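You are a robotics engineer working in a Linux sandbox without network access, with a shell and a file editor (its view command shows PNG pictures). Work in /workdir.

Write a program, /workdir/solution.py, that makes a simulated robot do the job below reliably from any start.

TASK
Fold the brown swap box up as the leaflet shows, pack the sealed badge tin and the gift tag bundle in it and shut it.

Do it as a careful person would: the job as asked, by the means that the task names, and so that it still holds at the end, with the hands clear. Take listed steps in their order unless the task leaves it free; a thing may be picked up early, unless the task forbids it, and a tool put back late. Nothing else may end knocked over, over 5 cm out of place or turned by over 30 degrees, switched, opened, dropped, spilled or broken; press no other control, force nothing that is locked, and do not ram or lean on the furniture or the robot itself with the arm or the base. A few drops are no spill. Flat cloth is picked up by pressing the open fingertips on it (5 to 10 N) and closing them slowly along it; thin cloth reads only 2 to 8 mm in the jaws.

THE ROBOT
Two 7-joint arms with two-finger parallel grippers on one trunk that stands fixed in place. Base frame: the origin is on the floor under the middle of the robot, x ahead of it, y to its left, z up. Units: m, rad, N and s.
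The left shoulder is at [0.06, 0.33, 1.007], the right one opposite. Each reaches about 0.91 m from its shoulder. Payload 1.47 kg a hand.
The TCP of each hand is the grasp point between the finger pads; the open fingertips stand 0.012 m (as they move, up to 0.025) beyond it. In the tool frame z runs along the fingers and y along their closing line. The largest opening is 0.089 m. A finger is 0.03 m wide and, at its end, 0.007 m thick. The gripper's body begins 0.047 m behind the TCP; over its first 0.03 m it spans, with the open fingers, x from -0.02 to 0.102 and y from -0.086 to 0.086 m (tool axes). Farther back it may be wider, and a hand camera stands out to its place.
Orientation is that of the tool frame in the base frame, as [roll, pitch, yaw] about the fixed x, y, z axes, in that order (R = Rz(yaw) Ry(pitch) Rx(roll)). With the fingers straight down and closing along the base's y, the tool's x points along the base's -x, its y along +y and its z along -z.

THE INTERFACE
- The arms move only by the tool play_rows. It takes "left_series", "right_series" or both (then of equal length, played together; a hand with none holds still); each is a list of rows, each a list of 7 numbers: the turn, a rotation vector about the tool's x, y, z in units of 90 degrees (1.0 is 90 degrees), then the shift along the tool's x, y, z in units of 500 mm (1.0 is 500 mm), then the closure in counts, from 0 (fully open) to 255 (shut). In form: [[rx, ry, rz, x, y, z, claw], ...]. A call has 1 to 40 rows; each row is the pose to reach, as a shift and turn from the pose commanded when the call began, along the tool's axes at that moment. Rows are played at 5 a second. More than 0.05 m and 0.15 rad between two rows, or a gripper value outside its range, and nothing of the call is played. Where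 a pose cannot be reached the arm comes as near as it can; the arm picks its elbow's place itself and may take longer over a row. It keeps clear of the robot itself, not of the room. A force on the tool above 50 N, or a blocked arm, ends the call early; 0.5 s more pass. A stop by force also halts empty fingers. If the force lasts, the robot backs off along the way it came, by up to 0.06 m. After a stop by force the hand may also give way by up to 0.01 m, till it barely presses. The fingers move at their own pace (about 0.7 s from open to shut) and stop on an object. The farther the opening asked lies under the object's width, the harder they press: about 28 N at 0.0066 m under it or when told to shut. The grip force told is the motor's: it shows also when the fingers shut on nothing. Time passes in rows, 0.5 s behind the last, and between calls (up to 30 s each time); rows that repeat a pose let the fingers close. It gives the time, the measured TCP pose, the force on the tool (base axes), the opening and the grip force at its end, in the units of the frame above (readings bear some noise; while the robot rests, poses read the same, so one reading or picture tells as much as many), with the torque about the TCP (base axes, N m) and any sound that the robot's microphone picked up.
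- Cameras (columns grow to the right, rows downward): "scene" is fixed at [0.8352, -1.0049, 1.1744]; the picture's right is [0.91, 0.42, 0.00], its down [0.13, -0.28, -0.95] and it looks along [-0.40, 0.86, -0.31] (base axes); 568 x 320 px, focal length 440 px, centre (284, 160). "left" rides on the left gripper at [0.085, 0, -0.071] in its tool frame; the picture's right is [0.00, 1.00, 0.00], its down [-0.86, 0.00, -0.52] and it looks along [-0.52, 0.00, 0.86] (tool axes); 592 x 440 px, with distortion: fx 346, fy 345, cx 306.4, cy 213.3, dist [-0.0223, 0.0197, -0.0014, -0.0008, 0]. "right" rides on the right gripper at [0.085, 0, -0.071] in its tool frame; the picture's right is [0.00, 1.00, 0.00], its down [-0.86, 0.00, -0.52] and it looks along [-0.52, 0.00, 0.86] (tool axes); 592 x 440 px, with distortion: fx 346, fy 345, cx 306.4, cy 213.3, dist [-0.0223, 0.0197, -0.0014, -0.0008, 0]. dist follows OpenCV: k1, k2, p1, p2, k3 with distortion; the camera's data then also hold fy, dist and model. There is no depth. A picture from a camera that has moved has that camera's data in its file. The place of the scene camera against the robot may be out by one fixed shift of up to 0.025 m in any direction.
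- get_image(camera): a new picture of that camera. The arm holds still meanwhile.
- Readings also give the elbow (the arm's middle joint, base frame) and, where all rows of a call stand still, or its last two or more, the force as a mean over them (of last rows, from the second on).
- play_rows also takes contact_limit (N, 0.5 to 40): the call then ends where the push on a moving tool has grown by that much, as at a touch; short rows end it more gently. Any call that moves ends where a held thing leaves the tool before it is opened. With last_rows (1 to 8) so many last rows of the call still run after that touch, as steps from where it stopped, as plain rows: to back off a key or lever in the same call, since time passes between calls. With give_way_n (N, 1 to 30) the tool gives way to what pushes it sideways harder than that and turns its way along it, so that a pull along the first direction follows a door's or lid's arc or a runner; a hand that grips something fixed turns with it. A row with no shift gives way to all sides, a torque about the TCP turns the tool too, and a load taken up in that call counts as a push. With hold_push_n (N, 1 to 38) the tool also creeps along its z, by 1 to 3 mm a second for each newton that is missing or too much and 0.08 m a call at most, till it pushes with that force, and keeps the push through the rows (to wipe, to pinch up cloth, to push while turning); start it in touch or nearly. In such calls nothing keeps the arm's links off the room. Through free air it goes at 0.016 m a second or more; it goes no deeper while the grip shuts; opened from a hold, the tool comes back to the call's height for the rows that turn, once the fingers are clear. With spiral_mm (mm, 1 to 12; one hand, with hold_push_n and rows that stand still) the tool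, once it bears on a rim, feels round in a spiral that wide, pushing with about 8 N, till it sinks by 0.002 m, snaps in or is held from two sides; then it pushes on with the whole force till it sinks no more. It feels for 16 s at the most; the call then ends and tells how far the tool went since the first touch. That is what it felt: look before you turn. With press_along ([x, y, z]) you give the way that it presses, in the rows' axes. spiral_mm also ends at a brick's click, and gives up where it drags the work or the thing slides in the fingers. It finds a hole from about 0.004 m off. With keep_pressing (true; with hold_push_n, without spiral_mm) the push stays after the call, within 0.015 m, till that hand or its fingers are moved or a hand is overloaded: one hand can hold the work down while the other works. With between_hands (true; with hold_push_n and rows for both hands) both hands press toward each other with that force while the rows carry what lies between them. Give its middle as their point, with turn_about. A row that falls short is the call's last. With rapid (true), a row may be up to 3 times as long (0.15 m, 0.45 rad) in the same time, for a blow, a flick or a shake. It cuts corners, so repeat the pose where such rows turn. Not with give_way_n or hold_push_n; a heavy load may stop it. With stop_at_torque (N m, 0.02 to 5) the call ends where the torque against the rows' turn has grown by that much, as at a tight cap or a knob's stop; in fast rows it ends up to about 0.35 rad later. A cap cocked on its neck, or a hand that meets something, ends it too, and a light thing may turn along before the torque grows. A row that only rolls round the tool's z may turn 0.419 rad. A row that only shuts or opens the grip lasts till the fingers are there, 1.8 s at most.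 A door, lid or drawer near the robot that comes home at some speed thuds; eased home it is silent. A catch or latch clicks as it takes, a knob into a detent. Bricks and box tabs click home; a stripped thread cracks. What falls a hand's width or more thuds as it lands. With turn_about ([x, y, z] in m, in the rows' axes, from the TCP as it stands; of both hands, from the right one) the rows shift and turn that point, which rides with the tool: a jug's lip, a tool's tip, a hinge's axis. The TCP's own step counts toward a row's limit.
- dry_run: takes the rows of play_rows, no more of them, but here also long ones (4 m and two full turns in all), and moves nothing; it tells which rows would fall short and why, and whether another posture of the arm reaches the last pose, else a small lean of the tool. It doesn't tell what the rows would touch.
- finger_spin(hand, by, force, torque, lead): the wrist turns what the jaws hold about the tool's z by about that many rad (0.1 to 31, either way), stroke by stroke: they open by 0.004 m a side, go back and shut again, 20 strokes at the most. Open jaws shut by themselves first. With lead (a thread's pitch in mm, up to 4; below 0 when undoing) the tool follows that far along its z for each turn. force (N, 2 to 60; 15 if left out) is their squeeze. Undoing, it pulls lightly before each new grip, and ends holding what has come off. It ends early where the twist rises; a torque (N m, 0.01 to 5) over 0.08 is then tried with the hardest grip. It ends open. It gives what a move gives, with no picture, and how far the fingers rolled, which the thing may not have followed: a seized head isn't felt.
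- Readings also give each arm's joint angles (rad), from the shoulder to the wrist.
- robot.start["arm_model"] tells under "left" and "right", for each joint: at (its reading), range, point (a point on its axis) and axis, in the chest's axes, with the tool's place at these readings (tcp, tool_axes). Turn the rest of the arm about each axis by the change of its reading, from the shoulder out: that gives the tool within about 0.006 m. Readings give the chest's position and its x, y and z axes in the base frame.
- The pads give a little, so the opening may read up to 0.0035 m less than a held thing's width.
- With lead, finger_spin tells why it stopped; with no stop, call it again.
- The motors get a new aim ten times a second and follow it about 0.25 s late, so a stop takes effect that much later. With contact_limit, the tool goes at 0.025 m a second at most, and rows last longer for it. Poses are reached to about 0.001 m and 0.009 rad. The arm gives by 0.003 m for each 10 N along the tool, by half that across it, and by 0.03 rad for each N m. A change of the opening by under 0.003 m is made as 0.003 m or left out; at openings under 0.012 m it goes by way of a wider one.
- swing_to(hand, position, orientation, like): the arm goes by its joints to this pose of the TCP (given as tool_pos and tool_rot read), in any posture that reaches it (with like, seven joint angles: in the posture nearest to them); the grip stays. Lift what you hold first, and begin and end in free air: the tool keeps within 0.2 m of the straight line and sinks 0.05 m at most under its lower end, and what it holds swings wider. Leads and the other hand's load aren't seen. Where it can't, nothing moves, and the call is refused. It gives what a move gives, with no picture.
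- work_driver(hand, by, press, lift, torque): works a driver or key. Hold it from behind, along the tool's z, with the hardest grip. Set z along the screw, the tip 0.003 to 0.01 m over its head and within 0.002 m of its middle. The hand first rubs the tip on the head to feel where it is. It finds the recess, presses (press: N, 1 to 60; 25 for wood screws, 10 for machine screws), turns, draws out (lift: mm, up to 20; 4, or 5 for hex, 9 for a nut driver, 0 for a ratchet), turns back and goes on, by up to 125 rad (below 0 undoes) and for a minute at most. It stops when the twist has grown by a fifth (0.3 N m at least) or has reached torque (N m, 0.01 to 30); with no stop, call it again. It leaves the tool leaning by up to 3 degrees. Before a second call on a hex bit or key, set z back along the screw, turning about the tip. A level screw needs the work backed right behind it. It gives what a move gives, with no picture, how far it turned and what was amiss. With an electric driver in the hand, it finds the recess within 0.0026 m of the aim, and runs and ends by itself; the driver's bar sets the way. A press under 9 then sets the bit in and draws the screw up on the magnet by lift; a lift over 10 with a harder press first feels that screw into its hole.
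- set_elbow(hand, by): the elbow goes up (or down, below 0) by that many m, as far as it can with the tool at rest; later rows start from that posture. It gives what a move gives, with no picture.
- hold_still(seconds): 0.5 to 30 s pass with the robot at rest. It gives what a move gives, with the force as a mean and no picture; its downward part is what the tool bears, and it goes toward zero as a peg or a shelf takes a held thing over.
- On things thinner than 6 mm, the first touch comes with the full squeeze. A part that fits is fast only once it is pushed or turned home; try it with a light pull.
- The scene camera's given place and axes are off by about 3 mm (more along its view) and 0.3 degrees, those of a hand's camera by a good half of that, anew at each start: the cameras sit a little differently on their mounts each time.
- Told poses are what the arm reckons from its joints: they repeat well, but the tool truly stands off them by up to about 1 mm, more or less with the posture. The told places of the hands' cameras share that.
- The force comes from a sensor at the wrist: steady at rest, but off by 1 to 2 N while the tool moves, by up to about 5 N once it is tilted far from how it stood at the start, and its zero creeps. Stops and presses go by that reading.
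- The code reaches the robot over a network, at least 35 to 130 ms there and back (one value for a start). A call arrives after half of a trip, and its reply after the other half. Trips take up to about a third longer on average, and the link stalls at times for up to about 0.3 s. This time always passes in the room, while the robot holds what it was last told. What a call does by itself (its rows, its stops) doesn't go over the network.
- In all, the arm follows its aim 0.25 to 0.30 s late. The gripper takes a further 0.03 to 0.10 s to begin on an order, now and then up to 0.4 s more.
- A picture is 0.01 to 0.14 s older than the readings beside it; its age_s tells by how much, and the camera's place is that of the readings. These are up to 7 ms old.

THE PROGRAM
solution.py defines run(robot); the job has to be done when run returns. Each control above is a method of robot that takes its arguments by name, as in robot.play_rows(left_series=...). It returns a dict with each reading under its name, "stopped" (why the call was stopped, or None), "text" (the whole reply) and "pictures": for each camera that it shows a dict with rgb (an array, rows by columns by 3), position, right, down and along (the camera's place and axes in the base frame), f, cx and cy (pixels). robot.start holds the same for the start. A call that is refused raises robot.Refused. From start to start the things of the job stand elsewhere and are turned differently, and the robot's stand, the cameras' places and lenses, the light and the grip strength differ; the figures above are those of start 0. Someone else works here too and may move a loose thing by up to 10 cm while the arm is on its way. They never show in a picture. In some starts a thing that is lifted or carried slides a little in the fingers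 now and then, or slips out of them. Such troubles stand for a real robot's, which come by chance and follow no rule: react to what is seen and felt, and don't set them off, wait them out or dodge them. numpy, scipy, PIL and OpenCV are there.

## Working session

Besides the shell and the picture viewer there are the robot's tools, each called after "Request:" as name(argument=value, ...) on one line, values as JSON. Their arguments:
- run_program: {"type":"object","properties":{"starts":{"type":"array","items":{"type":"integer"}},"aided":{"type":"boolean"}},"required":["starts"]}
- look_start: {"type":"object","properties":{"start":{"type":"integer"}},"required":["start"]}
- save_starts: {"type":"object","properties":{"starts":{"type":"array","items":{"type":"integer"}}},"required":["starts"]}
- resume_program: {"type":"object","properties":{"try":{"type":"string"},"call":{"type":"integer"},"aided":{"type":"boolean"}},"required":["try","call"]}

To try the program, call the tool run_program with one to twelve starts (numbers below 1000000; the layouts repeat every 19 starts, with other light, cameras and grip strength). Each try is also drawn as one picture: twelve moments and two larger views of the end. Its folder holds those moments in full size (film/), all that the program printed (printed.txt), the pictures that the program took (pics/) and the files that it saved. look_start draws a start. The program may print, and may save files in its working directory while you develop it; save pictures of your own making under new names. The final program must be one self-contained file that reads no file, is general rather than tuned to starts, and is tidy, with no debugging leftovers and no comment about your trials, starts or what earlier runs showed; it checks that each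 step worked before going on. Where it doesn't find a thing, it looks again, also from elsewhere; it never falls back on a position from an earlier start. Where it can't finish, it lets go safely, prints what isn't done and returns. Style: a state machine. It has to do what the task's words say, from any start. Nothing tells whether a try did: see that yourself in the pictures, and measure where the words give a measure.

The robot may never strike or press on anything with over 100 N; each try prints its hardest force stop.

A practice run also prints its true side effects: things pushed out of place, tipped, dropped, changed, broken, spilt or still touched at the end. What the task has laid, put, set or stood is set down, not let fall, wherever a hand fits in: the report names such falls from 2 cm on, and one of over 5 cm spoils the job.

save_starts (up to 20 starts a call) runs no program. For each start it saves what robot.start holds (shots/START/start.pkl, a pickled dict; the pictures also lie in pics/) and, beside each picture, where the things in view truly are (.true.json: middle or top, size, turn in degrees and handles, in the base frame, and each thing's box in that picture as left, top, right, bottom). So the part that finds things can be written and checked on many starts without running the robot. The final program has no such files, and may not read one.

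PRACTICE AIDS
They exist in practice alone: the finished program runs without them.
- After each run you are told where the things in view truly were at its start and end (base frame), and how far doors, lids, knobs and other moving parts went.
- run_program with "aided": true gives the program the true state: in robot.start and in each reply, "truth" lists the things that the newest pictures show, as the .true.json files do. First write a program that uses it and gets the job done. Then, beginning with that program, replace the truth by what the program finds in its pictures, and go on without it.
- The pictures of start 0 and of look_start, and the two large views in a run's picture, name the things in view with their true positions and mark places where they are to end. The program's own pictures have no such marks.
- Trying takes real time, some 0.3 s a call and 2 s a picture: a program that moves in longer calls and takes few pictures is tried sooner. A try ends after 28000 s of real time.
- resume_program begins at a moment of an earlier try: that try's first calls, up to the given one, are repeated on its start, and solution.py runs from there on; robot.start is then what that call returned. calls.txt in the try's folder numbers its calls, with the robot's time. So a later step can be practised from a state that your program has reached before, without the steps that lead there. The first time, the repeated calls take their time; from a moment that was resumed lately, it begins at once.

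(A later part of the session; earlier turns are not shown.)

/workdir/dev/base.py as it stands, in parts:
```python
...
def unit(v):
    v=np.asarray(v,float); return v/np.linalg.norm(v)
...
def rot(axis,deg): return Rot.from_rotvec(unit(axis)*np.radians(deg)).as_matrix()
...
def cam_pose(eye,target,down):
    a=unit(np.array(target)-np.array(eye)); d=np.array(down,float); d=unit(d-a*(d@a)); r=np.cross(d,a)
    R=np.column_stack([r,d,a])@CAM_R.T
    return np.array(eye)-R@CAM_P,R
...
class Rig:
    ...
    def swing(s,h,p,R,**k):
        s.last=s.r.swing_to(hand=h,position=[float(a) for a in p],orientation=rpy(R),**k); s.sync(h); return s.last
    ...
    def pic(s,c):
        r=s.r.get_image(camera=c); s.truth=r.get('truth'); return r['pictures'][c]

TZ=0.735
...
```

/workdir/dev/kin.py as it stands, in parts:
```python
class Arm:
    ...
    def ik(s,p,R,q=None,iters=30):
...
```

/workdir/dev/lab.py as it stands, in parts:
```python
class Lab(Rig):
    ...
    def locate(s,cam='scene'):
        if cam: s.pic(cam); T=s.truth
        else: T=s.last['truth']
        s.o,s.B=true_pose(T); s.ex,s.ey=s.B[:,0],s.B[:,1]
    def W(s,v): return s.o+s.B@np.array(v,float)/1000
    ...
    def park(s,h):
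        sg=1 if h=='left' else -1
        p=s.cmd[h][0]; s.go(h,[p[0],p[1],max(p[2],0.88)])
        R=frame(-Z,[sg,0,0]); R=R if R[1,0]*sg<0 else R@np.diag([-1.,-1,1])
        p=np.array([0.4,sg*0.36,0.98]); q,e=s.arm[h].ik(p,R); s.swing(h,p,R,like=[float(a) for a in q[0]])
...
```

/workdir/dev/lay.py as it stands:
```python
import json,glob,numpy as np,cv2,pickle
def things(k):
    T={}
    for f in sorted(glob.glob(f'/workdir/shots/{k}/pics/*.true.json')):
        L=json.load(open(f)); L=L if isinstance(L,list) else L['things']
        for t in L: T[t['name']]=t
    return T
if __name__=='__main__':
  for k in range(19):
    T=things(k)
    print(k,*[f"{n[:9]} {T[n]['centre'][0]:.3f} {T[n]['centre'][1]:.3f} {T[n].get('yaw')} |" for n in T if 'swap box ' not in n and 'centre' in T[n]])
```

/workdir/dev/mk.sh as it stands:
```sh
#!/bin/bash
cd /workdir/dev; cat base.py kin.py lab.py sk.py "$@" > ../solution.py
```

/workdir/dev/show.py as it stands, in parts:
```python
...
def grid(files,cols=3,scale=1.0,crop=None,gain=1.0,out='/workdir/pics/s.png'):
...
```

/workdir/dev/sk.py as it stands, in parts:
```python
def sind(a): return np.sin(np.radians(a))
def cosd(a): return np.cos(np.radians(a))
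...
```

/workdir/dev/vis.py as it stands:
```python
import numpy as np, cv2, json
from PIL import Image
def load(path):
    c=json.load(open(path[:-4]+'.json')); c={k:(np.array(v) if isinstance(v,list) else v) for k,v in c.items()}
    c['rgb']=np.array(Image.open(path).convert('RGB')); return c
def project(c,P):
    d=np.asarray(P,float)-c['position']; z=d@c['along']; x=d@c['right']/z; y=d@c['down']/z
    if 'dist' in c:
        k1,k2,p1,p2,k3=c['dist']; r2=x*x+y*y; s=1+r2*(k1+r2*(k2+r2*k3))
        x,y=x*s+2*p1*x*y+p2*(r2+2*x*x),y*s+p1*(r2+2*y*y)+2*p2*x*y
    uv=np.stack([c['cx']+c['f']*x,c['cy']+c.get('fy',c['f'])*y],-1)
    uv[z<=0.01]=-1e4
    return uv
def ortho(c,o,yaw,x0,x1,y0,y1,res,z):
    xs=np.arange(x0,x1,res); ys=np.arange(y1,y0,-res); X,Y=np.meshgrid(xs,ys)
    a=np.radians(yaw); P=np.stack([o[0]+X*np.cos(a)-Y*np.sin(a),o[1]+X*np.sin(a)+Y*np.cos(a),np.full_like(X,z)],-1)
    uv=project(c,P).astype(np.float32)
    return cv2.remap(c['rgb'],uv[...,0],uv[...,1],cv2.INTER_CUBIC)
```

View /workdir/pics/s.png

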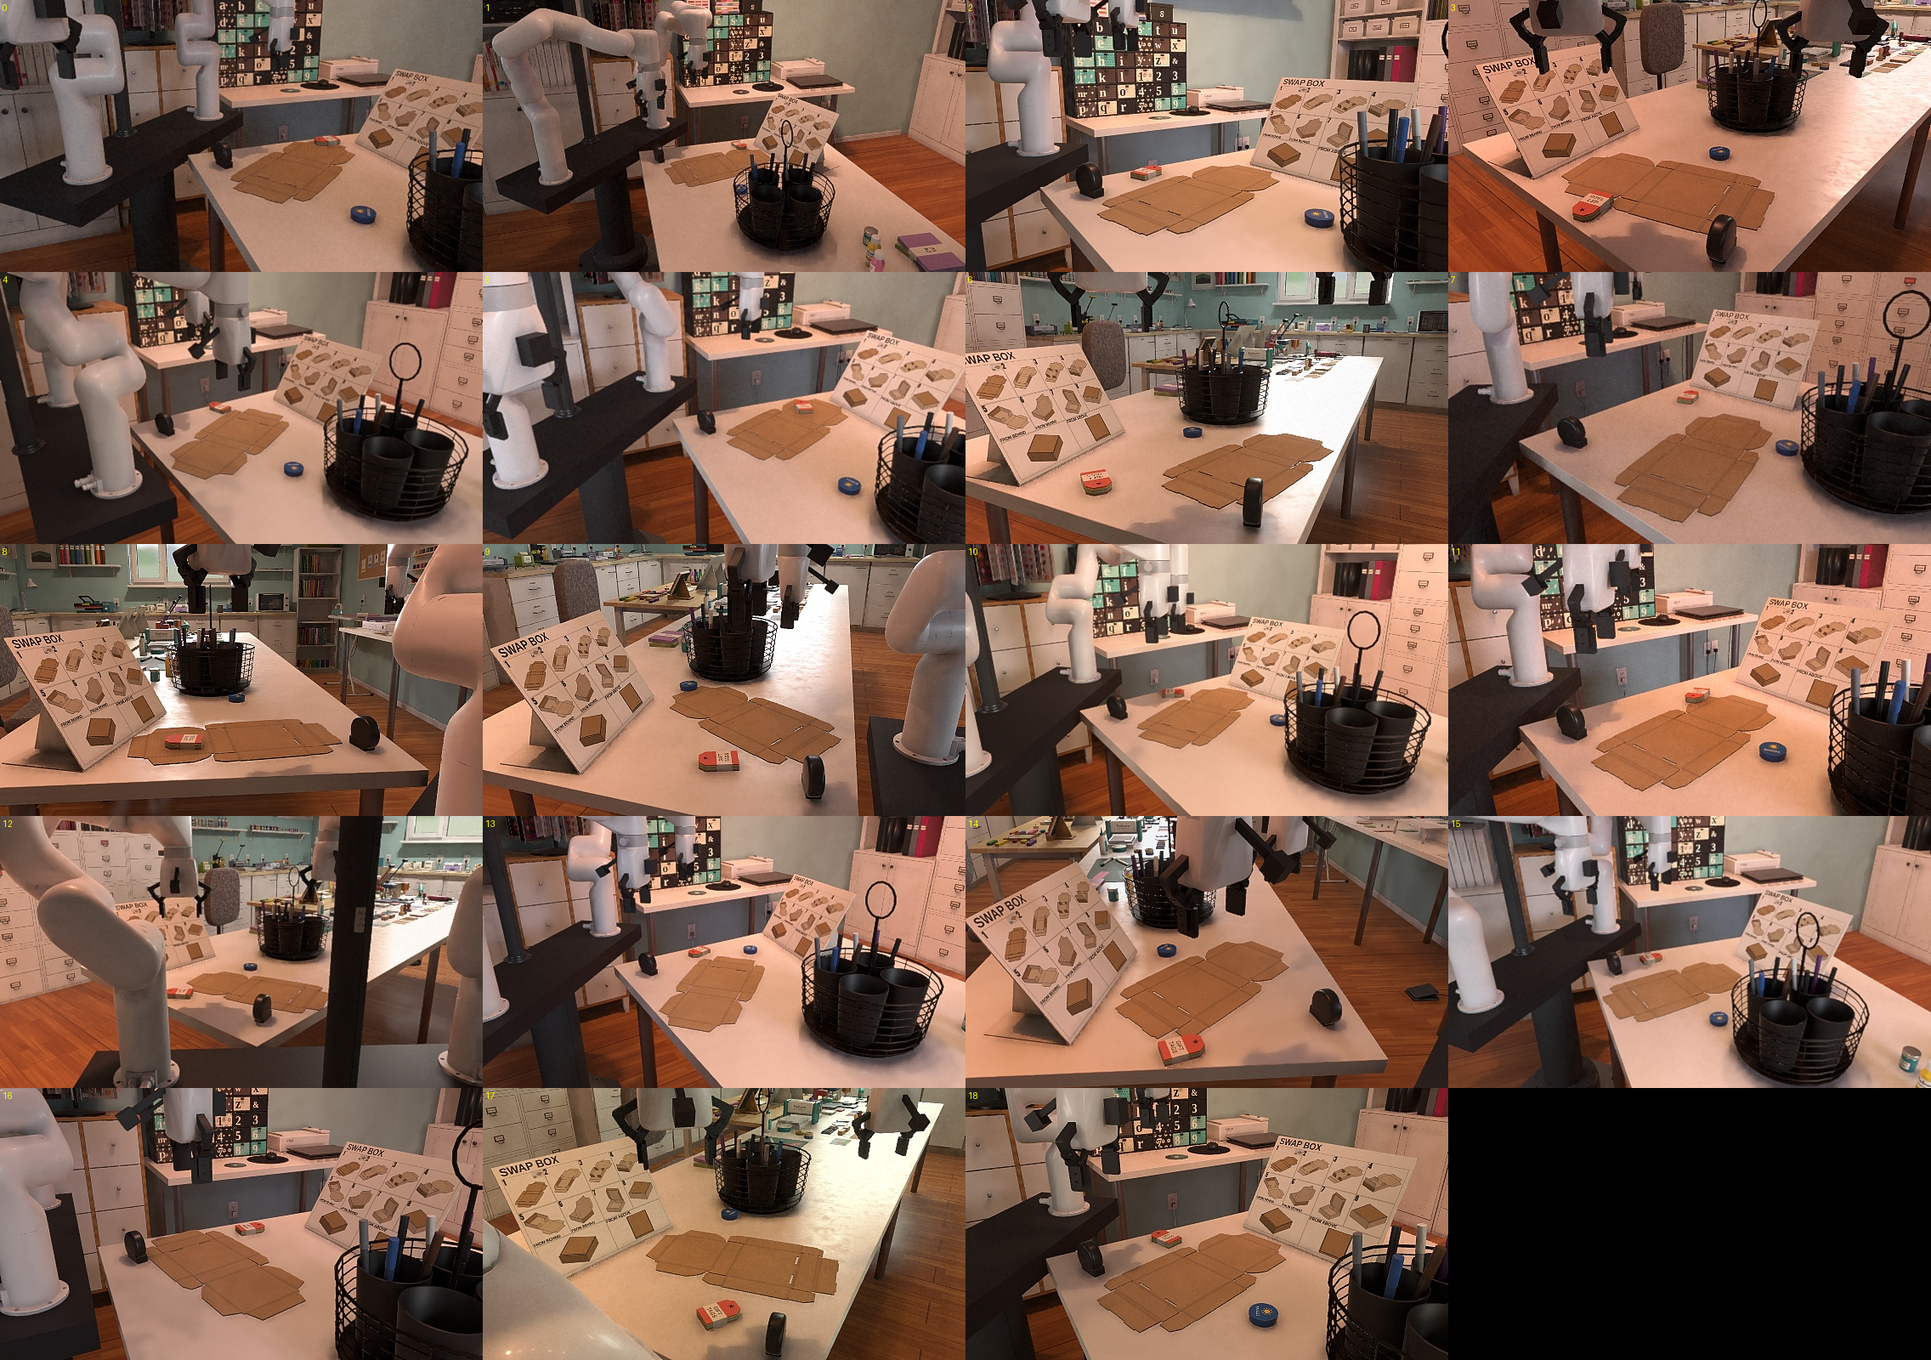

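```bash
cd /workdir/dev; for r in 020 024 026 033 043 045 047 051 057; do echo $r $(ls ../runs/${r}_start10/pics | grep png | grep -v scene | tr '\n' ' '); done; python3 - <<'E'
import pickle
st=pickle.load(open('/workdir/shots/10/start.pkl','rb'))
print(st.keys()); print(st['arm_model']['left']); print({k:v for k,v in st['pictures']['left'].items() if k!='rgb'})
print(st['text'][:1500])
E
```

```text
020 110_right.png 149_right.png 152_right.png
024 160_right.png 168_right.png 173_right.png 179_right.png
026 000_left.png 000_right.png
033 166_left.png
043 208_right.png 227_right.png
045 230_right.png 253_left.png 254_right.png
047
051 349_left.png
057 352_left.png 369_right.png 379_right.png 386_right.png 392_right.png
dict_keys(['stopped', 'text', 'clock', 'left_tool_pos', 'left_tool_rot', 'left_wrist_force', 'left_ft_torque', 'left_width', 'left_gripper_force', 'left_joint angles', 'left_elbow', 'right_tool_pos', 'right_tool_rot', 'right_wrist_force', 'right_ft_torque', 'right_width', 'right_gripper_force', 'right_joint angles', 'right_elbow', 'chest position', 'chest axes', 'pictures', 'arm_model'])
{'at': [1.56643, -0.66741, -1.16658, 2.19737, -0.63059, 1.30289, -2.45707], 'range': [[-3.05433, 3.05433], [-2.02458, 2.05949], [-3.05433, 3.05433], [-0.05236, 3.15905], [-3.05433, 3.05433], [-1.65806, 3.10669], [-3.05433, 3.05433]], 'point': [[0.06, 0.33, 0.0], [0.06, 0.33, 0.0], [0.0592, 0.5113, 0.2301], [0.1075, 0.4953, 0.2429], [0.4052, 0.3115, 0.2131], [0.4052, 0.3115, 0.2131], [0.4642, 0.2633, 0.1162]], 'axis': [[0.0, 0.0, -1.0], [1.0, 0.0044, 0.0], [0.0027, -0.6189, -0.7855], [0.3901, 0.7239, -0.569], [-0.7475, 0.6098, 0.2634], [0.6321, 0.7749, -0.0002], [-0.0009, 0.001, 1.0]], 'slides': [False, False, False, False, False, False, False], 'tcp': [0.4643, 0.2632, -0.0336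], 'tool_axes': [[-1.0, -0.0002, -0.0009], [-0.0002, 1.0, -0.001], [0.0009, -0.001, -1.0]]}
{'position': array([0.3786, 0.2632, 1.0435]), 'right': array([ 8.e-04,  1.e+00, -6.e-04]), 'down': array([ 8.550e-01, -3.000e-04,  5.186e-01]), 'along': array([ 0.5186, -0.001 , -0.855 ]), 'f': 346.0, 'cx': 306.4, 'cy': 213.3, 'fy': 345.0, 'dist': array([-0.0223,  0.0197, -0.0014, -0.0008,  0.    ]), 'model': 'radial', 'age_s': 0.028}
clock: 0.0
left_tool_pos: [0.4642, 0.2632, 0.9733]
left_tool_rot: [-3.14, 0.002, -3.142]
left_wrist_force: [0.0, 0.0, 0.0]
left_ft_torque: [0.0, 0.0, 0.0]
left_width: 0.0887
left_gripper_force: 0.0
left_joint angles: [1.566, -0.667, -1.166, 2.197, -0.63, 1.304, -2.457]
left_elbow: [0.1069, 0.4949, 1.25]
right_tool_pos: [0.4926, -0.1114, 1.0277]
right_tool_rot: [-3.14, 0.002, -3.142]
right_wrist_force: [0.0, 0.0, 0.0]
right_ft_torque: [0.0, 0.0, 0.0]
right_width: 0.0887
right_gripper_force: 0.1
right_joint angles: [0.246, 0.017, 0.225, 1.845, -0.007, 1.278, -2.669]
right_elbow: [0.112, -0.3052, 1.2991]
chest position: [0.0, 0.0001, 1.007]
chest axes: [[1.0, 0.0004, 0.0], [-0.0004, 1.0, 0.0], [0.0, 0.0, 1.0]]
```

```bash
cd /workdir/dev; python3 - <<'E'
from show import grid
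R='/workdir/runs/%s_start10/pics/%s.png'
grid([R%a for a in (('020','110_right'),('024','160_right'),('043','227_right'),('051','349_left'),('057','369_right'),('057','392_right'))],3,1)
E
```

```text
(no output)
```

View /workdir/pics/s.png

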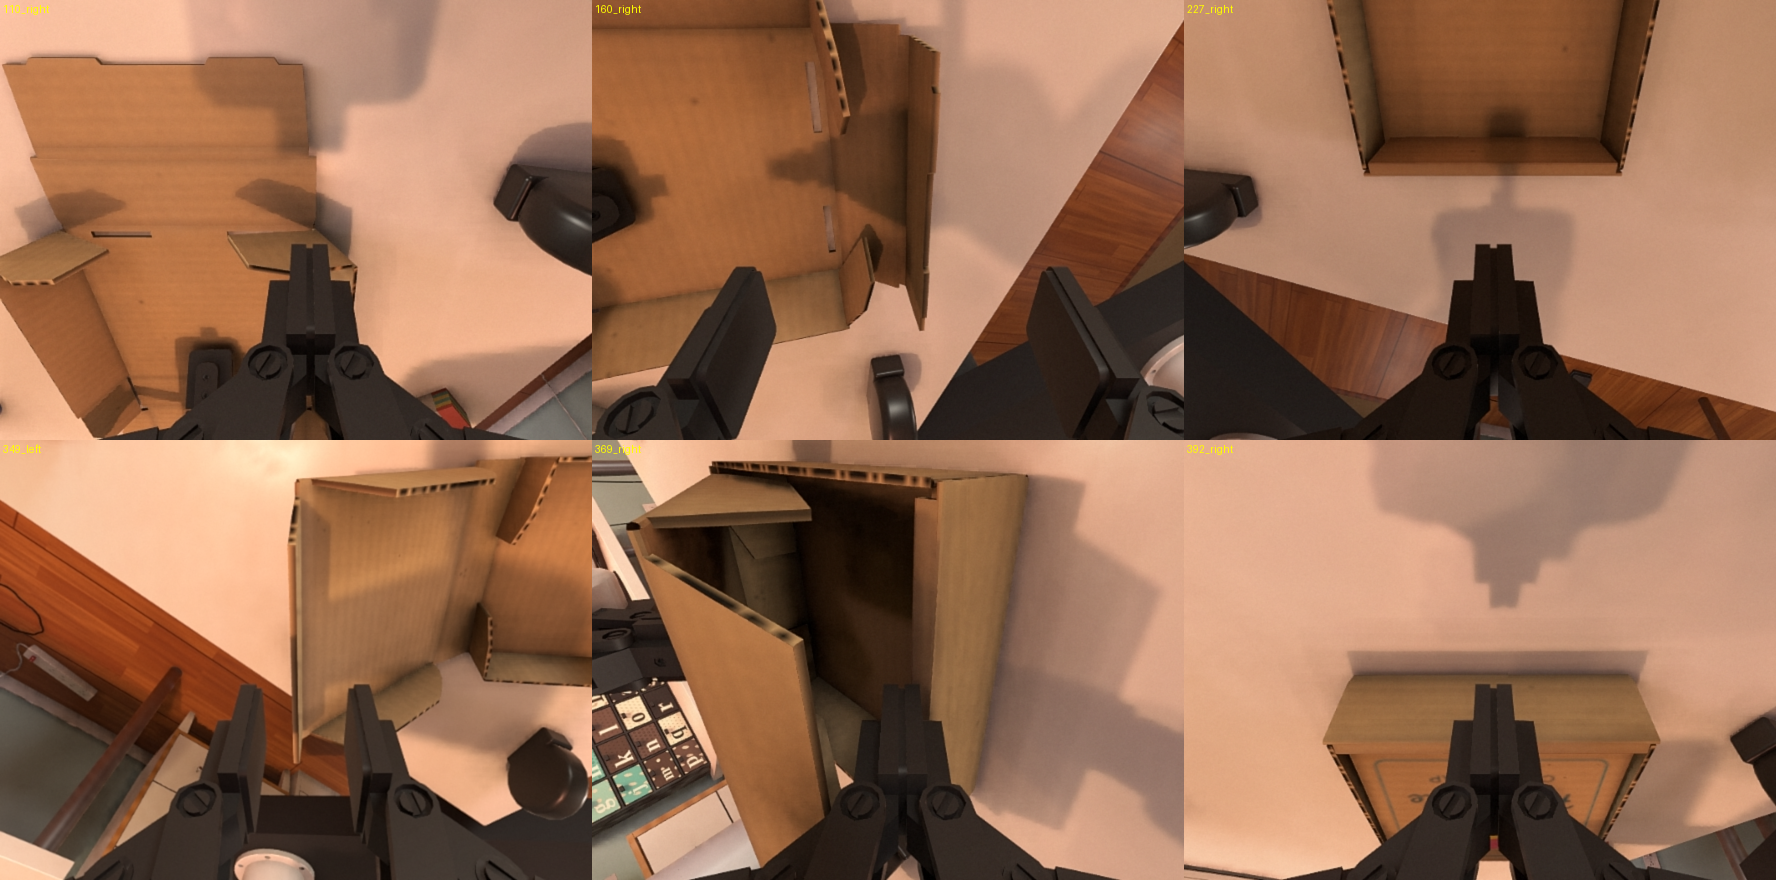

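```bash
cd /workdir/dev
cat > e44.py <<'E'
def aim(eye,target,down,up=10):
    a=unit(np.array(target)-eye); d=np.array(down,float); d=unit(d-a*(d@a))
    return cam_pose(eye,eye+a*cosd(up)+d*sind(up),down)
def run(robot):
    g=Lab(robot); g.locate(); c=g.W((0,65,0))
    def view(h,eye,target,down):
        p,R=aim(np.array(eye),target,down); q,e=g.arm[h].ik(p,R)
        if e[0]>1e-3: print('no ik',h,eye,e); return
        try: g.swing(h,p,R,like=[float(a) for a in q[0]]); g.pic(h)
        except robot.Refused as x: print('refused',h,eye,str(x)[:100])
    for h,s in (('left',1),('right',-1)): view(h,(0.33,s*0.36,1.31),(0.6,s*0.22,TZ),-X)
    for h,s in (('left',1),('right',-1)):
        view(h,(0.62,s*0.3,1.27),(0.45,c[1]+s*0.05,TZ),-X)
        sh=g.arm[h].shoulder; d=unit((c-sh)*[1,1,0])
        for turn,back in ((50,0.1),(-40,0.05)):
            e=c-d*back+Z*0.4; r=np.linalg.norm((e-sh)[:2]); e=e-d*max(0,r-0.62)
            view(h,e,c,rot(Z,turn*s)@-d)
        g.park(h)
E
./mk.sh e44.py
```

```text
(no output)
```

Request:
run_program(starts=[6,16,8,13], aided=true)

```text
start 6: the program ran to its end; ended at 34 s after 21 calls; force stops 0; side effects: none; picture: runs/058_start6/film.png
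truly, at the start (base frame, m): brown swap box middle [0.553, -0.165, 0.737], turned -148.0 degrees; sealed badge tin middle [0.821, -0.133, 0.743], turned -95.0 degrees; brown swap box inside top [0.554, -0.166, 0.738], turned -148.0 degrees; gift tag bundle middle [0.563, 0.134, 0.743], turned 98.0 degrees; brown swap box inner wall middle [0.475, -0.039, 0.737], turned to 0.0 degrees (shut 90.0, open 0.0); brown swap box wall top middle [0.488, -0.06, 0.737], turned to -0.0 degrees (shut 90.0, open 0.0); tape measure case middle [0.354, -0.099, 0.771], turned -30.0 degrees; brown swap box left front ear middle [0.584, -0.028, 0.737], turned to -0.0 degrees (shut 90.0, open 0.0); brown swap box front wall middle [0.501, -0.081, 0.737], turned to -0.2 degrees (shut 90.0, open 0.0); brown swap box right side middle [0.47, -0.216, 0.737], turned to -0.0 degrees (shut 90.0, open 0.0); brown swap box right front ear middle [0.417, -0.131, 0.737], turned to -0.0 degrees (shut 90.0, open 0.0); brown swap box right back ear middle [0.521, -0.299, 0.737], turned to 0.0 degrees (shut 90.0, open 0.0); brown swap box left side middle [0.637, -0.113, 0.737], turned to -0.0 degrees (shut 90.0, open 0.0); brown swap box back wall middle [0.605, -0.248, 0.737], turned to 0.0 degrees (shut 90.0, open 0.0); brown swap box right lid wing middle [0.58, -0.376, 0.737], turned to 0.0 degrees (shut 90.0, open 0.0); box leaflet middle [0.809, 0.23, 0.859], turned -38.0 degrees
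truly, at the end (base frame, m): brown swap box middle [0.553, -0.165, 0.737], turned -148.0 degrees; sealed badge tin middle [0.821, -0.133, 0.743], turned -95.0 degrees; brown swap box inside top [0.554, -0.166, 0.738], turned -148.0 degrees; gift tag bundle middle [0.563, 0.134, 0.743], turned 98.0 degrees; brown swap box right back ear middle [0.521, -0.299, 0.737], turned to 0.0 degrees (shut 90.0, open 0.0); brown swap box right side middle [0.47, -0.216, 0.737], turned to -0.0 degrees (shut 90.0, open 0.0); brown swap box right lid wing middle [0.58, -0.376, 0.737], turned to 0.0 degrees (shut 90.0, open 0.0); brown swap box right front ear middle [0.417, -0.131, 0.737], turned to -0.0 degrees (shut 90.0, open 0.0); brown swap box back wall middle [0.605, -0.248, 0.737], turned to 0.0 degrees (shut 90.0, open 0.0); tape measure case middle [0.354, -0.099, 0.771], turned -30.0 degrees; brown swap box lid middle [0.654, -0.327, 0.737], turned to 0.0 degrees (shut 90.0, open 0.0); brown swap box front wall middle [0.501, -0.081, 0.737], turned to -0.2 degrees (shut 90.0, open 0.0); brown swap box lid flap middle [0.701, -0.402, 0.737], turned to 0.1 degrees (shut 90.0, open 0.0); brown swap box wall top middle [0.488, -0.06, 0.737], turned to -0.0 degrees (shut 90.0, open 0.0); brown swap box inner wall middle [0.475, -0.039, 0.737], turned to 0.0 degrees (shut 90.0, open 0.0); brown swap box left back ear middle [0.688, -0.196, 0.737], turned to 0.0 degrees (shut 90.0, open 0.0)
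truly, parts that move: brown swap box inner wall turns from 90 (shut) to 0 (open) degrees: 0 at the start, 0 to 0 on the way, 0 at the end; brown swap box wall top turns from 90 (shut) to 0 (open) degrees: -0 at the start, -0 to -0 on the way, -0 at the end; brown swap box left front ear turns from 90 (shut) to 0 (open) degrees: -0 at the start, -0 to -0 on the way, -0 at the end; brown swap box front wall turns from 90 (shut) to 0 (open) degrees: -0.2 at the start, -0.2 to -0.2 on the way, -0.2 at the end; brown swap box right side turns from 90 (shut) to 0 (open) degrees: -0 at the start, -0 to -0 on the way, -0 at the end; brown swap box right front ear turns from 90 (shut) to 0 (open) degrees: -0 at the start, -0 to -0 on the way, -0 at the end; brown swap box right back ear turns from 90 (shut) to 0 (open) degrees: 0 at the start, 0 to 0 on the way, 0 at the end; brown swap box left side turns from 90 (shut) to 0 (open) degrees: -0 at the start, -0 to -0 on the way, -0 at the end

start 16: the program ran to its end; ended at 37 s after 21 calls; force stops 0; side effects: none; picture: runs/058_start16/film.png
truly, at the start (base frame, m): brown swap box middle [0.438, -0.284, 0.737], turned -169.0 degrees; sealed badge tin middle [0.686, -0.62, 0.743], turned 162.0 degrees; brown swap box inside top [0.438, -0.285, 0.738], turned -169.0 degrees; gift tag bundle middle [0.619, -0.182, 0.743], turned -92.0 degrees; brown swap box inner wall middle [0.41, -0.138, 0.737], turned to 0.0 degrees (shut 90.0, open 0.0); brown swap box wall top middle [0.415, -0.163, 0.737], turned to -0.0 degrees (shut 90.0, open 0.0); brown swap box left front ear middle [0.515, -0.167, 0.737], turned to -0.0 degrees (shut 90.0, open 0.0); brown swap box front wall middle [0.419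, -0.187, 0.737], turned to -0.2 degrees (shut 90.0, open 0.0); brown swap box right lid wing middle [0.388, -0.491, 0.737], turned to 0.0 degrees (shut 90.0, open 0.0); brown swap box right back ear middle [0.36, -0.398, 0.737], turned to 0.0 degrees (shut 90.0, open 0.0); brown swap box lid middle [0.474, -0.471, 0.737], turned to 0.0 degrees (shut 90.0, open 0.0); brown swap box lid flap middle [0.49, -0.558, 0.737], turned to 0.1 degrees (shut 90.0, open 0.0); brown swap box right front ear middle [0.323, -0.203, 0.737], turned to -0.0 degrees (shut 90.0, open 0.0); felt pen middle [0.544, -0.716, 0.86], turned -91.0 degrees; tape measure case middle [0.28, -0.221, 0.771], turned -75.0 degrees; brown swap box back wall middle [0.456, -0.38, 0.737], turned to 0.0 degrees (shut 90.0, open 0.0)
truly, at the end (base frame, m): brown swap box middle [0.438, -0.284, 0.737], turned -169.0 degrees; sealed badge tin middle [0.686, -0.62, 0.743], turned 162.0 degrees; brown swap box inside top [0.438, -0.285, 0.738], turned -169.0 degrees; gift tag bundle middle [0.619, -0.182, 0.743], turned -92.0 degrees; brown swap box right back ear middle [0.36, -0.398, 0.737], turned to 0.0 degrees (shut 90.0, open 0.0); brown swap box back wall middle [0.456, -0.38, 0.737], turned to 0.0 degrees (shut 90.0, open 0.0); brown swap box right side middle [0.341, -0.302, 0.737], turned to -0.0 degrees (shut 90.0, open 0.0); brown swap box right lid wing middle [0.388, -0.491, 0.737], turned to 0.0 degrees (shut 90.0, open 0.0); brown swap box lid middle [0.474, -0.471, 0.737], turned to 0.0 degrees (shut 90.0, open 0.0); tape measure case middle [0.28, -0.221, 0.771], turned -75.0 degrees; brown swap box left back ear middle [0.552, -0.361, 0.737], turned to 0.0 degrees (shut 90.0, open 0.0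); brown swap box left side middle [0.534, -0.265, 0.737], turned to -0.0 degrees (shut 90.0, open 0.0); brown swap box front wall middle [0.419, -0.187, 0.737], turned to -0.2 degrees (shut 90.0, open 0.0); brown swap box right front ear middle [0.323, -0.203, 0.737], turned to -0.0 degrees (shut 90.0, open 0.0); brown swap box left lid wing middle [0.561, -0.458, 0.737], turned to 0.0 degrees (shut 90.0, open 0.0); brown swap box wall top middle [0.415, -0.163, 0.737], turned to -0.0 degrees (shut 90.0, open 0.0)
truly, parts that move: brown swap box inner wall turns from 90 (shut) to 0 (open) degrees: 0 at the start, 0 to 0 on the way, 0 at the end; brown swap box wall top turns from 90 (shut) to 0 (open) degrees: -0 at the start, -0 to -0 on the way, -0 at the end; brown swap box left front ear turns from 90 (shut) to 0 (open) degrees: -0 at the start, -0 to -0 on the way, -0 at the end; brown swap box front wall turns from 90 (shut) to 0 (open) degrees: -0.2 at the start, -0.2 to -0.2 on the way, -0.2 at the end; brown swap box right lid wing turns from 90 (shut) to 0 (open) degrees: 0 at the start, 0 to 0 on the way, 0 at the end; brown swap box right back ear turns from 90 (shut) to 0 (open) degrees: 0 at the start, 0 to 0 on the way, 0 at the end; brown swap box lid turns from 90 (shut) to 0 (open) degrees: 0 at the start, 0 to 0 on the way, 0 at the end; brown swap box lid flap turns from 90 (shut) to 0 (open) degrees: 0.1 at the start, 0.1 to 0.1 on the way, 0.1 at the end

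start 8: the program ran to its end; ended at 38 s after 21 calls; force stops 0; side effects: none; picture: runs/058_start8/film.png
truly, at the start (base frame, m): brown swap box middle [0.525, 0.1, 0.736], turned -39.0 degrees; sealed badge tin middle [0.788, -0.113, 0.743], turned 87.0 degrees; brown swap box inside top [0.526, 0.102, 0.738], turned -39.0 degrees; gift tag bundle middle [0.622, 0.253, 0.746], turned -51.0 degrees; brown swap box left back ear middle [0.51, 0.238, 0.737], turned to 0.0 degrees (shut 90.0, open 0.0); brown swap box left lid wing middle [0.578, 0.307, 0.736], turned to 0.0 degrees (shut 90.0, open 0.0); brown swap box left side middle [0.449, 0.162, 0.736], turned to 0.0 degrees (shut 90.0, open 0.0); brown swap box back wall middle [0.587, 0.177, 0.736], turned to -0.0 degrees (shut 90.0, open 0.0); brown swap box lid middle [0.645, 0.249, 0.736], turned to 0.0 degrees (shut 90.0, open 0.0); brown swap box left front ear middle [0.386, 0.084, 0.736], turned to 0.0 degrees (shut 90.0, open 0.0); brown swap box lid flap middle [0.701, 0.318, 0.736], turned to 0.0 degrees (shut 90.0, open 0.0); brown swap box front wall middle [0.463, 0.024, 0.736], turned to -0.0 degrees (shut 90.0, open 0.0); brown swap box right lid wing middle [0.716, 0.196, 0.736], turned to 0.0 degrees (shut 90.0, open 0.0); brown swap box right back ear middle [0.662, 0.115, 0.736], turned to 0.0 degrees (shut 90.0, open 0.0); tape measure case middle [0.319, 0.007, 0.771], turned -30.0 degrees; brown swap box wall top middle [0.447, 0.005, 0.736], turned to 0.0 degrees (shut 90.0, open 0.0)
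truly, at the end (base frame, m): brown swap box middle [0.525, 0.1, 0.736], turned -39.0 degrees; sealed badge tin middle [0.788, -0.113, 0.743], turned 87.0 degrees; brown swap box inside top [0.526, 0.102, 0.738], turned -39.0 degrees; gift tag bundle middle [0.622, 0.253, 0.746], turned -51.0 degrees; brown swap box left back ear middle [0.51, 0.238, 0.737], turned to 0.0 degrees (shut 90.0, open 0.0); brown swap box left lid wing middle [0.578, 0.307, 0.736], turned to 0.0 degrees (shut 90.0, open 0.0); brown swap box left side middle [0.449, 0.162, 0.736], turned to 0.0 degrees (shut 90.0, open 0.0); brown swap box back wall middle [0.587, 0.177, 0.736], turned to -0.0 degrees (shut 90.0, open 0.0); brown swap box lid middle [0.645, 0.249, 0.736], turned to 0.0 degrees (shut 90.0, open 0.0); brown swap box left front ear middle [0.386, 0.084, 0.736], turned to 0.0 degrees (shut 90.0, open 0.0); brown swap box lid flap middle [0.701, 0.318, 0.736], turned to 0.0 degrees (shut 90.0, open 0.0); brown swap box front wall middle [0.463, 0.024, 0.736], turned to -0.0 degrees (shut 90.0, open 0.0); tape measure case middle [0.319, 0.007, 0.771], turned -30.0 degrees; brown swap box inner wall middle [0.432, -0.014, 0.736], turned to 0.0 degrees (shut 90.0, open 0.0); brown swap box right front ear middle [0.538, -0.039, 0.736], turned to -0.0 degrees (shut 90.0, open 0.0); brown swap box right lid wing middle [0.716, 0.196, 0.736], turned to 0.0 degrees (shut 90.0, open 0.0)
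truly, parts that move: brown swap box left back ear turns from 90 (shut) to 0 (open) degrees: 0 at the start, 0 to 0 on the way, 0 at the end; brown swap box left lid wing turns from 90 (shut) to 0 (open) degrees: 0 at the start, 0 to 0 on the way, 0 at the end; brown swap box left side turns from 90 (shut) to 0 (open) degrees: 0 at the start, 0 to 0 on the way, 0 at the end; brown swap box back wall turns from 90 (shut) to 0 (open) degrees: -0 at the start, -0 to -0 on the way, -0 at the end; brown swap box lid turns from 90 (shut) to 0 (open) degrees: 0 at the start, 0 to 0 on the way, 0 at the end; brown swap box left front ear turns from 90 (shut) to 0 (open) degrees: 0 at the start, 0 to 0 on the way, 0 at the end; brown swap box lid flap turns from 90 (shut) to 0 (open) degrees: 0 at the start, 0 to 0 on the way, 0 at the end; brown swap box front wall turns from 90 (shut) to 0 (open) degrees: -0 at the start, -0 to -0 on the way, -0 at the end

start 13: the program ran to its end; ended at 36 s after 21 calls; force stops 0; side effects: none; picture: runs/058_start13/film.png
truly, at the start (base frame, m): brown swap box middle [0.641, 0.015, 0.737], turned 176.0 degrees; sealed badge tin middle [0.695, 0.259, 0.743], turned 95.0 degrees; brown swap box inside top [0.64, 0.014, 0.738], turned 176.0 degrees; gift tag bundle middle [0.509, 0.197, 0.743], turned 151.0 degrees; tape measure case middle [0.389, 0.007, 0.771], turned -30.0 degrees; brown swap box right lid wing middle [0.538, -0.171, 0.737], turned to 0.0 degrees (shut 90.0, open 0.0); brown swap box right back ear middle [0.536, -0.074, 0.737], turned to 0.0 degrees (shut 90.0, open 0.0); brown swap box lid middle [0.626, -0.175, 0.737], turned to 0.0 degrees (shut 90.0, open 0.0); brown swap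 box right side middle [0.543, 0.023, 0.737], turned to -0.0 degrees (shut 90.0, open 0.0); brown swap box back wall middle [0.633, -0.083, 0.737], turned to 0.0 degrees (shut 90.0, open 0.0); brown swap box lid flap middle [0.619, -0.264, 0.737], turned to 0.1 degrees (shut 90.0, open 0.0); brown swap box right front ear middle [0.551, 0.123, 0.737], turned to -0.0 degrees (shut 90.0, open 0.0); brown swap box inner wall middle [0.652, 0.163, 0.737], turned to 0.0 degrees (shut 90.0, open 0.0); brown swap box left lid wing middle [0.714, -0.185, 0.737], turned to 0.0 degrees (shut 90.0, open 0.0); brown swap box wall top middle [0.65, 0.138, 0.737], turned to -0.0 degrees (shut 90.0, open 0.0); brown swap box left back ear middle [0.731, -0.089, 0.737], turned to 0.0 degrees (shut 90.0, open 0.0)
truly, at the end (base frame, m): brown swap box middle [0.641, 0.015, 0.737], turned 176.0 degrees; sealed badge tin middle [0.695, 0.259, 0.743], turned 95.0 degrees; brown swap box inside top [0.64, 0.014, 0.738], turned 176.0 degrees; gift tag bundle middle [0.509, 0.197, 0.743], turned 151.0 degrees; brown swap box right lid wing middle [0.538, -0.171, 0.737], turned to 0.0 degrees (shut 90.0, open 0.0); brown swap box lid flap middle [0.619, -0.264, 0.737], turned to 0.1 degrees (shut 90.0, open 0.0); brown swap box right front ear middle [0.551, 0.123, 0.737], turned to -0.0 degrees (shut 90.0, open 0.0); brown swap box lid middle [0.626, -0.175, 0.737], turned to 0.0 degrees (shut 90.0, open 0.0); brown swap box right back ear middle [0.536, -0.074, 0.737], turned to 0.0 degrees (shut 90.0, open 0.0); brown swap box inner wall middle [0.652, 0.163, 0.737], turned to 0.0 degrees (shut 90.0, open 0.0); brown swap box wall top middle [0.65, 0.138, 0.737], turned to -0.0 degrees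 (shut 90.0, open 0.0); tape measure case middle [0.389, 0.007, 0.771], turned -30.0 degrees; brown swap box front wall middle [0.648, 0.113, 0.737], turned to -0.2 degrees (shut 90.0, open 0.0); brown swap box left lid wing middle [0.714, -0.185, 0.737], turned to 0.0 degrees (shut 90.0, open 0.0); brown swap box back wall middle [0.633, -0.083, 0.737], turned to 0.0 degrees (shut 90.0, open 0.0); brown swap box right side middle [0.543, 0.023, 0.737], turned to -0.0 degrees (shut 90.0, open 0.0)
truly, parts that move: brown swap box right lid wing turns from 90 (shut) to 0 (open) degrees: 0 at the start, 0 to 0 on the way, 0 at the end; brown swap box right back ear turns from 90 (shut) to 0 (open) degrees: 0 at the start, 0 to 0 on the way, 0 at the end; brown swap box lid turns from 90 (shut) to 0 (open) degrees: 0 at the start, 0 to 0 on the way, 0 at the end; brown swap box right side turns from 90 (shut) to 0 (open) degrees: -0 at the start, -0 to -0 on the way, -0 at the end; brown swap box back wall turns from 90 (shut) to 0 (open) degrees: 0 at the start, 0 to 0 on the way, 0 at the end; brown swap box lid flap turns from 90 (shut) to 0 (open) degrees: 0.1 at the start, 0.1 to 0.1 on the way, 0.1 at the end; brown swap box right front ear turns from 90 (shut) to 0 (open) degrees: -0 at the start, -0 to -0 on the way, -0 at the end; brown swap box inner wall turns from 90 (shut) to 0 (open) degrees: 0 at the start, 0 to 0 on the way, 0 at the end
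```

```bash
cd /workdir/dev; head -5 ../runs/058_start*/printed.txt; ls ../runs/058_start6/pics | grep png | tr '\n' ' '; python3 - <<'E'
from show import grid
import glob
fs=[]
for k in (6,16): fs+=[f for f in sorted(glob.glob(f'/workdir/runs/058_start{k}/pics/*.png')) if 'scene' not in f and '000_' not in f]
grid(fs,4,0.8)
E
```

```text
==> ../runs/058_start13/printed.txt <==

==> ../runs/058_start16/printed.txt <==

==> ../runs/058_start6/printed.txt <==

==> ../runs/058_start8/printed.txt <==
000_left.png 000_right.png 000_scene.png 001_scene.png 003_left.png 006_right.png 008_left.png 011_left.png 013_left.png 018_right.png 021_right.png 023_right.png 
```

View /workdir/pics/s.png

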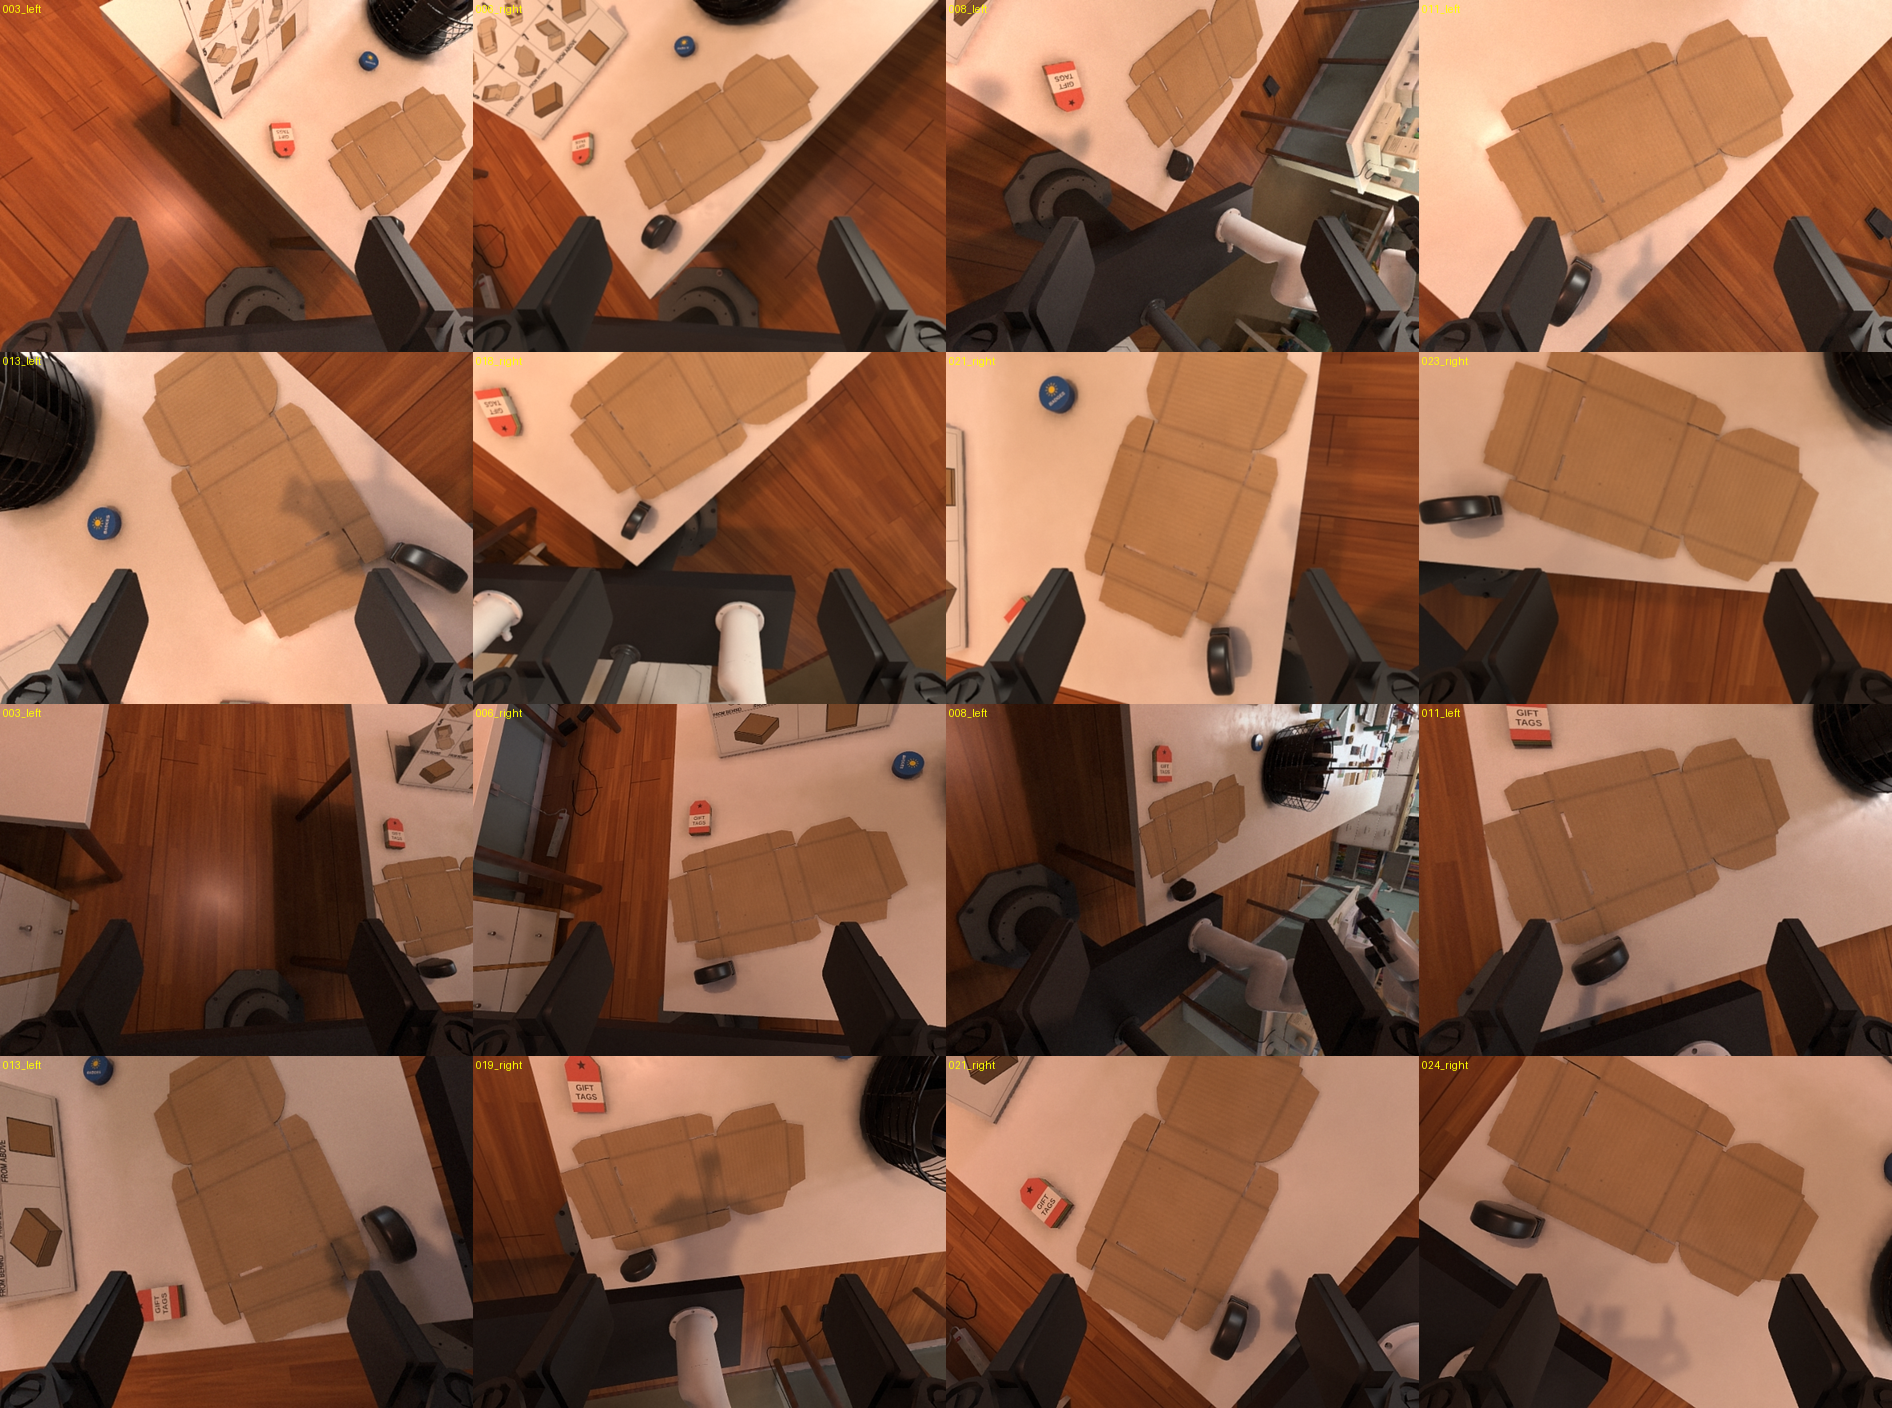

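```bash
cd /workdir/dev; cat > t3.py <<'E'
import numpy as np,cv2,json,glob
from vis import *
from scipy.spatial.transform import Rotation as Rot
def truth(f):
    L=json.load(open(f[:-4]+'.true.json')); L=L if isinstance(L,list) else L['things']; return {t['name']:t for t in L}
from lay import things
def samp(c,P):
    uv=project(c,P); ok=(uv[:,0]>2)&(uv[:,0]<589)&(uv[:,1]>2)&(uv[:,1]<260)
    if ok.sum()<3: return None
    px=c['rgb'][uv[ok,1].astype(int),uv[ok,0].astype(int)].astype(float)+2
    return np.median(np.c_[np.log(px[:,0]/px[:,1]),np.log(px[:,1]/px[:,2]),px[:,1]],0)
for k in range(19):
  T=things(k); b=T['brown swap box']; R=Rot.from_euler('z',b['yaw'],degrees=True).as_matrix(); o=np.array(b['centre'])
  for h in ('left','right'):
    c=load(f'/workdir/shots/{k}/pics/000_{h}.png')
    card=samp(c,o+np.array([[x,y,0] for x in range(-60,61,20) for y in range(-150,290,20)])/1000@R.T)
    tab=samp(c,o+np.array([[x,y,0] for x in (-135,135) for y in range(-150,290,20)])/1000@R.T)
    tin=samp(c,np.array(T['sealed badge tin']['centre'])+np.array([[x,y,8] for x in (-16,16) for y in (-16,0,16)])/1000)
    f=lambda a,b=None:'      -       ' if a is None else '%5.2f %5.2f %3.0f'%tuple(a if b is None else a-b*[1,1,0])
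    print('%2d'%k,h[0],'table',f(tab),'card',f(card),'rel',f(card,tab) if tab is not None else '','tin',f(tin))
E
python3 t3.py
```

```text
 0 l table  0.28  0.22 126 card  0.46  0.50  84 rel  0.18  0.27  84 tin       -       
 0 r table       -        card  0.49  0.48  78 rel  tin       -       
 1 l table  0.29  0.22 119 card  0.47  0.49  79 rel  0.17  0.27  79 tin       -       
 1 r table  0.32  0.24 150 card  0.49  0.51 100 rel  0.18  0.27 100 tin       -       
 2 l table  0.35  0.21 151 card  0.51  0.48  97 rel  0.16  0.27  97 tin       -       
 2 r table  0.28  0.18 175 card  0.43  0.46 112 rel  0.15  0.28 112 tin       -       
 3 l table  0.30  0.19 129 card  0.46  0.45  86 rel  0.17  0.26  86 tin       -       
 3 r table  0.28  0.21 125 card  0.47  0.48  84 rel  0.18  0.27  84 tin       -       
 4 l table  0.31  0.21 137 card  0.49  0.49  89 rel  0.18  0.28  89 tin       -       
 4 r table  0.30  0.19 148 card  0.48  0.46  92 rel  0.19  0.27  92 tin -0.23 -0.36  56
 5 l table  0.33  0.25 151 card  0.48  0.48 103 rel  0.15  0.24 103 tin       -       
 5 r table       -        card       -        rel  tin       -       
 6 l table  0.27  0.21 178 card  0.42  0.45 120 rel  0.14  0.24 120 tin       -       
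 6 r table  0.24  0.19 194 card  0.43  0.48 127 rel  0.19  0.29 127 tin       -       
 7 l table       -        card       -        rel  tin       -       
 7 r table  0.31  0.19 141 card  0.47  0.43  87 rel  0.16  0.24  87 tin       -       
 8 l table  0.33  0.25 164 card  0.50  0.50 106 rel  0.17  0.25 106 tin       -       
 8 r table       -        card       -        rel  tin       -       
 9 l table  0.32  0.24 147 card  0.49  0.49  93 rel  0.17  0.25  93 tin       -       
 9 r table  0.31  0.25 142 card  0.48  0.48  91 rel  0.18  0.23  91 tin       -       
10 l table  0.28  0.22 180 card  0.46  0.52 120 rel  0.18  0.30 120 tin       -       
10 r table  0.28  0.22 174 card  0.46  0.51 116 rel  0.18  0.30 116 tin       -       
11 l table  0.30  0.20 189 card  0.47  0.47 125 rel  0.18  0.27 125 tin       -       
11 r table  0.31  0.18 171 card  0.49  0.47 108 rel  0.17  0.29 108 tin       -       
12 l table  0.29  0.19 154 card  0.47  0.47 101 rel  0.18  0.28 101 tin       -       
12 r table  0.34  0.27 154 card  0.51  0.56 100 rel  0.18  0.28 100 tin       -       
13 l table  0.30  0.21 177 card  0.46  0.49 116 rel  0.17  0.29 116 tin       -       
13 r table  0.29  0.17 157 card  0.45  0.45 102 rel  0.16  0.28 102 tin       -       
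14 l table  0.33  0.23 148 card  0.52  0.50  98 rel  0.19  0.27  98 tin       -       
14 r table  0.38  0.26 152 card  0.55  0.55  94 rel  0.18  0.29  94 tin       -       
15 l table  0.26  0.16 192 card  0.42  0.44 126 rel  0.16  0.28 126 tin       -       
15 r table  0.28  0.15 169 card  0.45  0.44 109 rel  0.17  0.29 109 tin       -       
16 l table  0.28  0.18 146 card  0.45  0.44  91 rel  0.17  0.26  91 tin       -       
16 r table  0.29  0.17 144 card  0.49  0.47  92 rel  0.19  0.30  92 tin       -       
17 l table  0.32  0.21 149 card  0.49  0.49  96 rel  0.17  0.28  96 tin       -       
17 r table  0.27  0.20 164 card  0.44  0.45 106 rel  0.17  0.24 106 tin       -       
18 l table  0.28  0.23 144 card  0.45  0.50  94 rel  0.17  0.28  94 tin       -       
18 r table  0.28  0.18 158 card  0.46  0.46 105 rel  0.18  0.28 105 tin       -       
```

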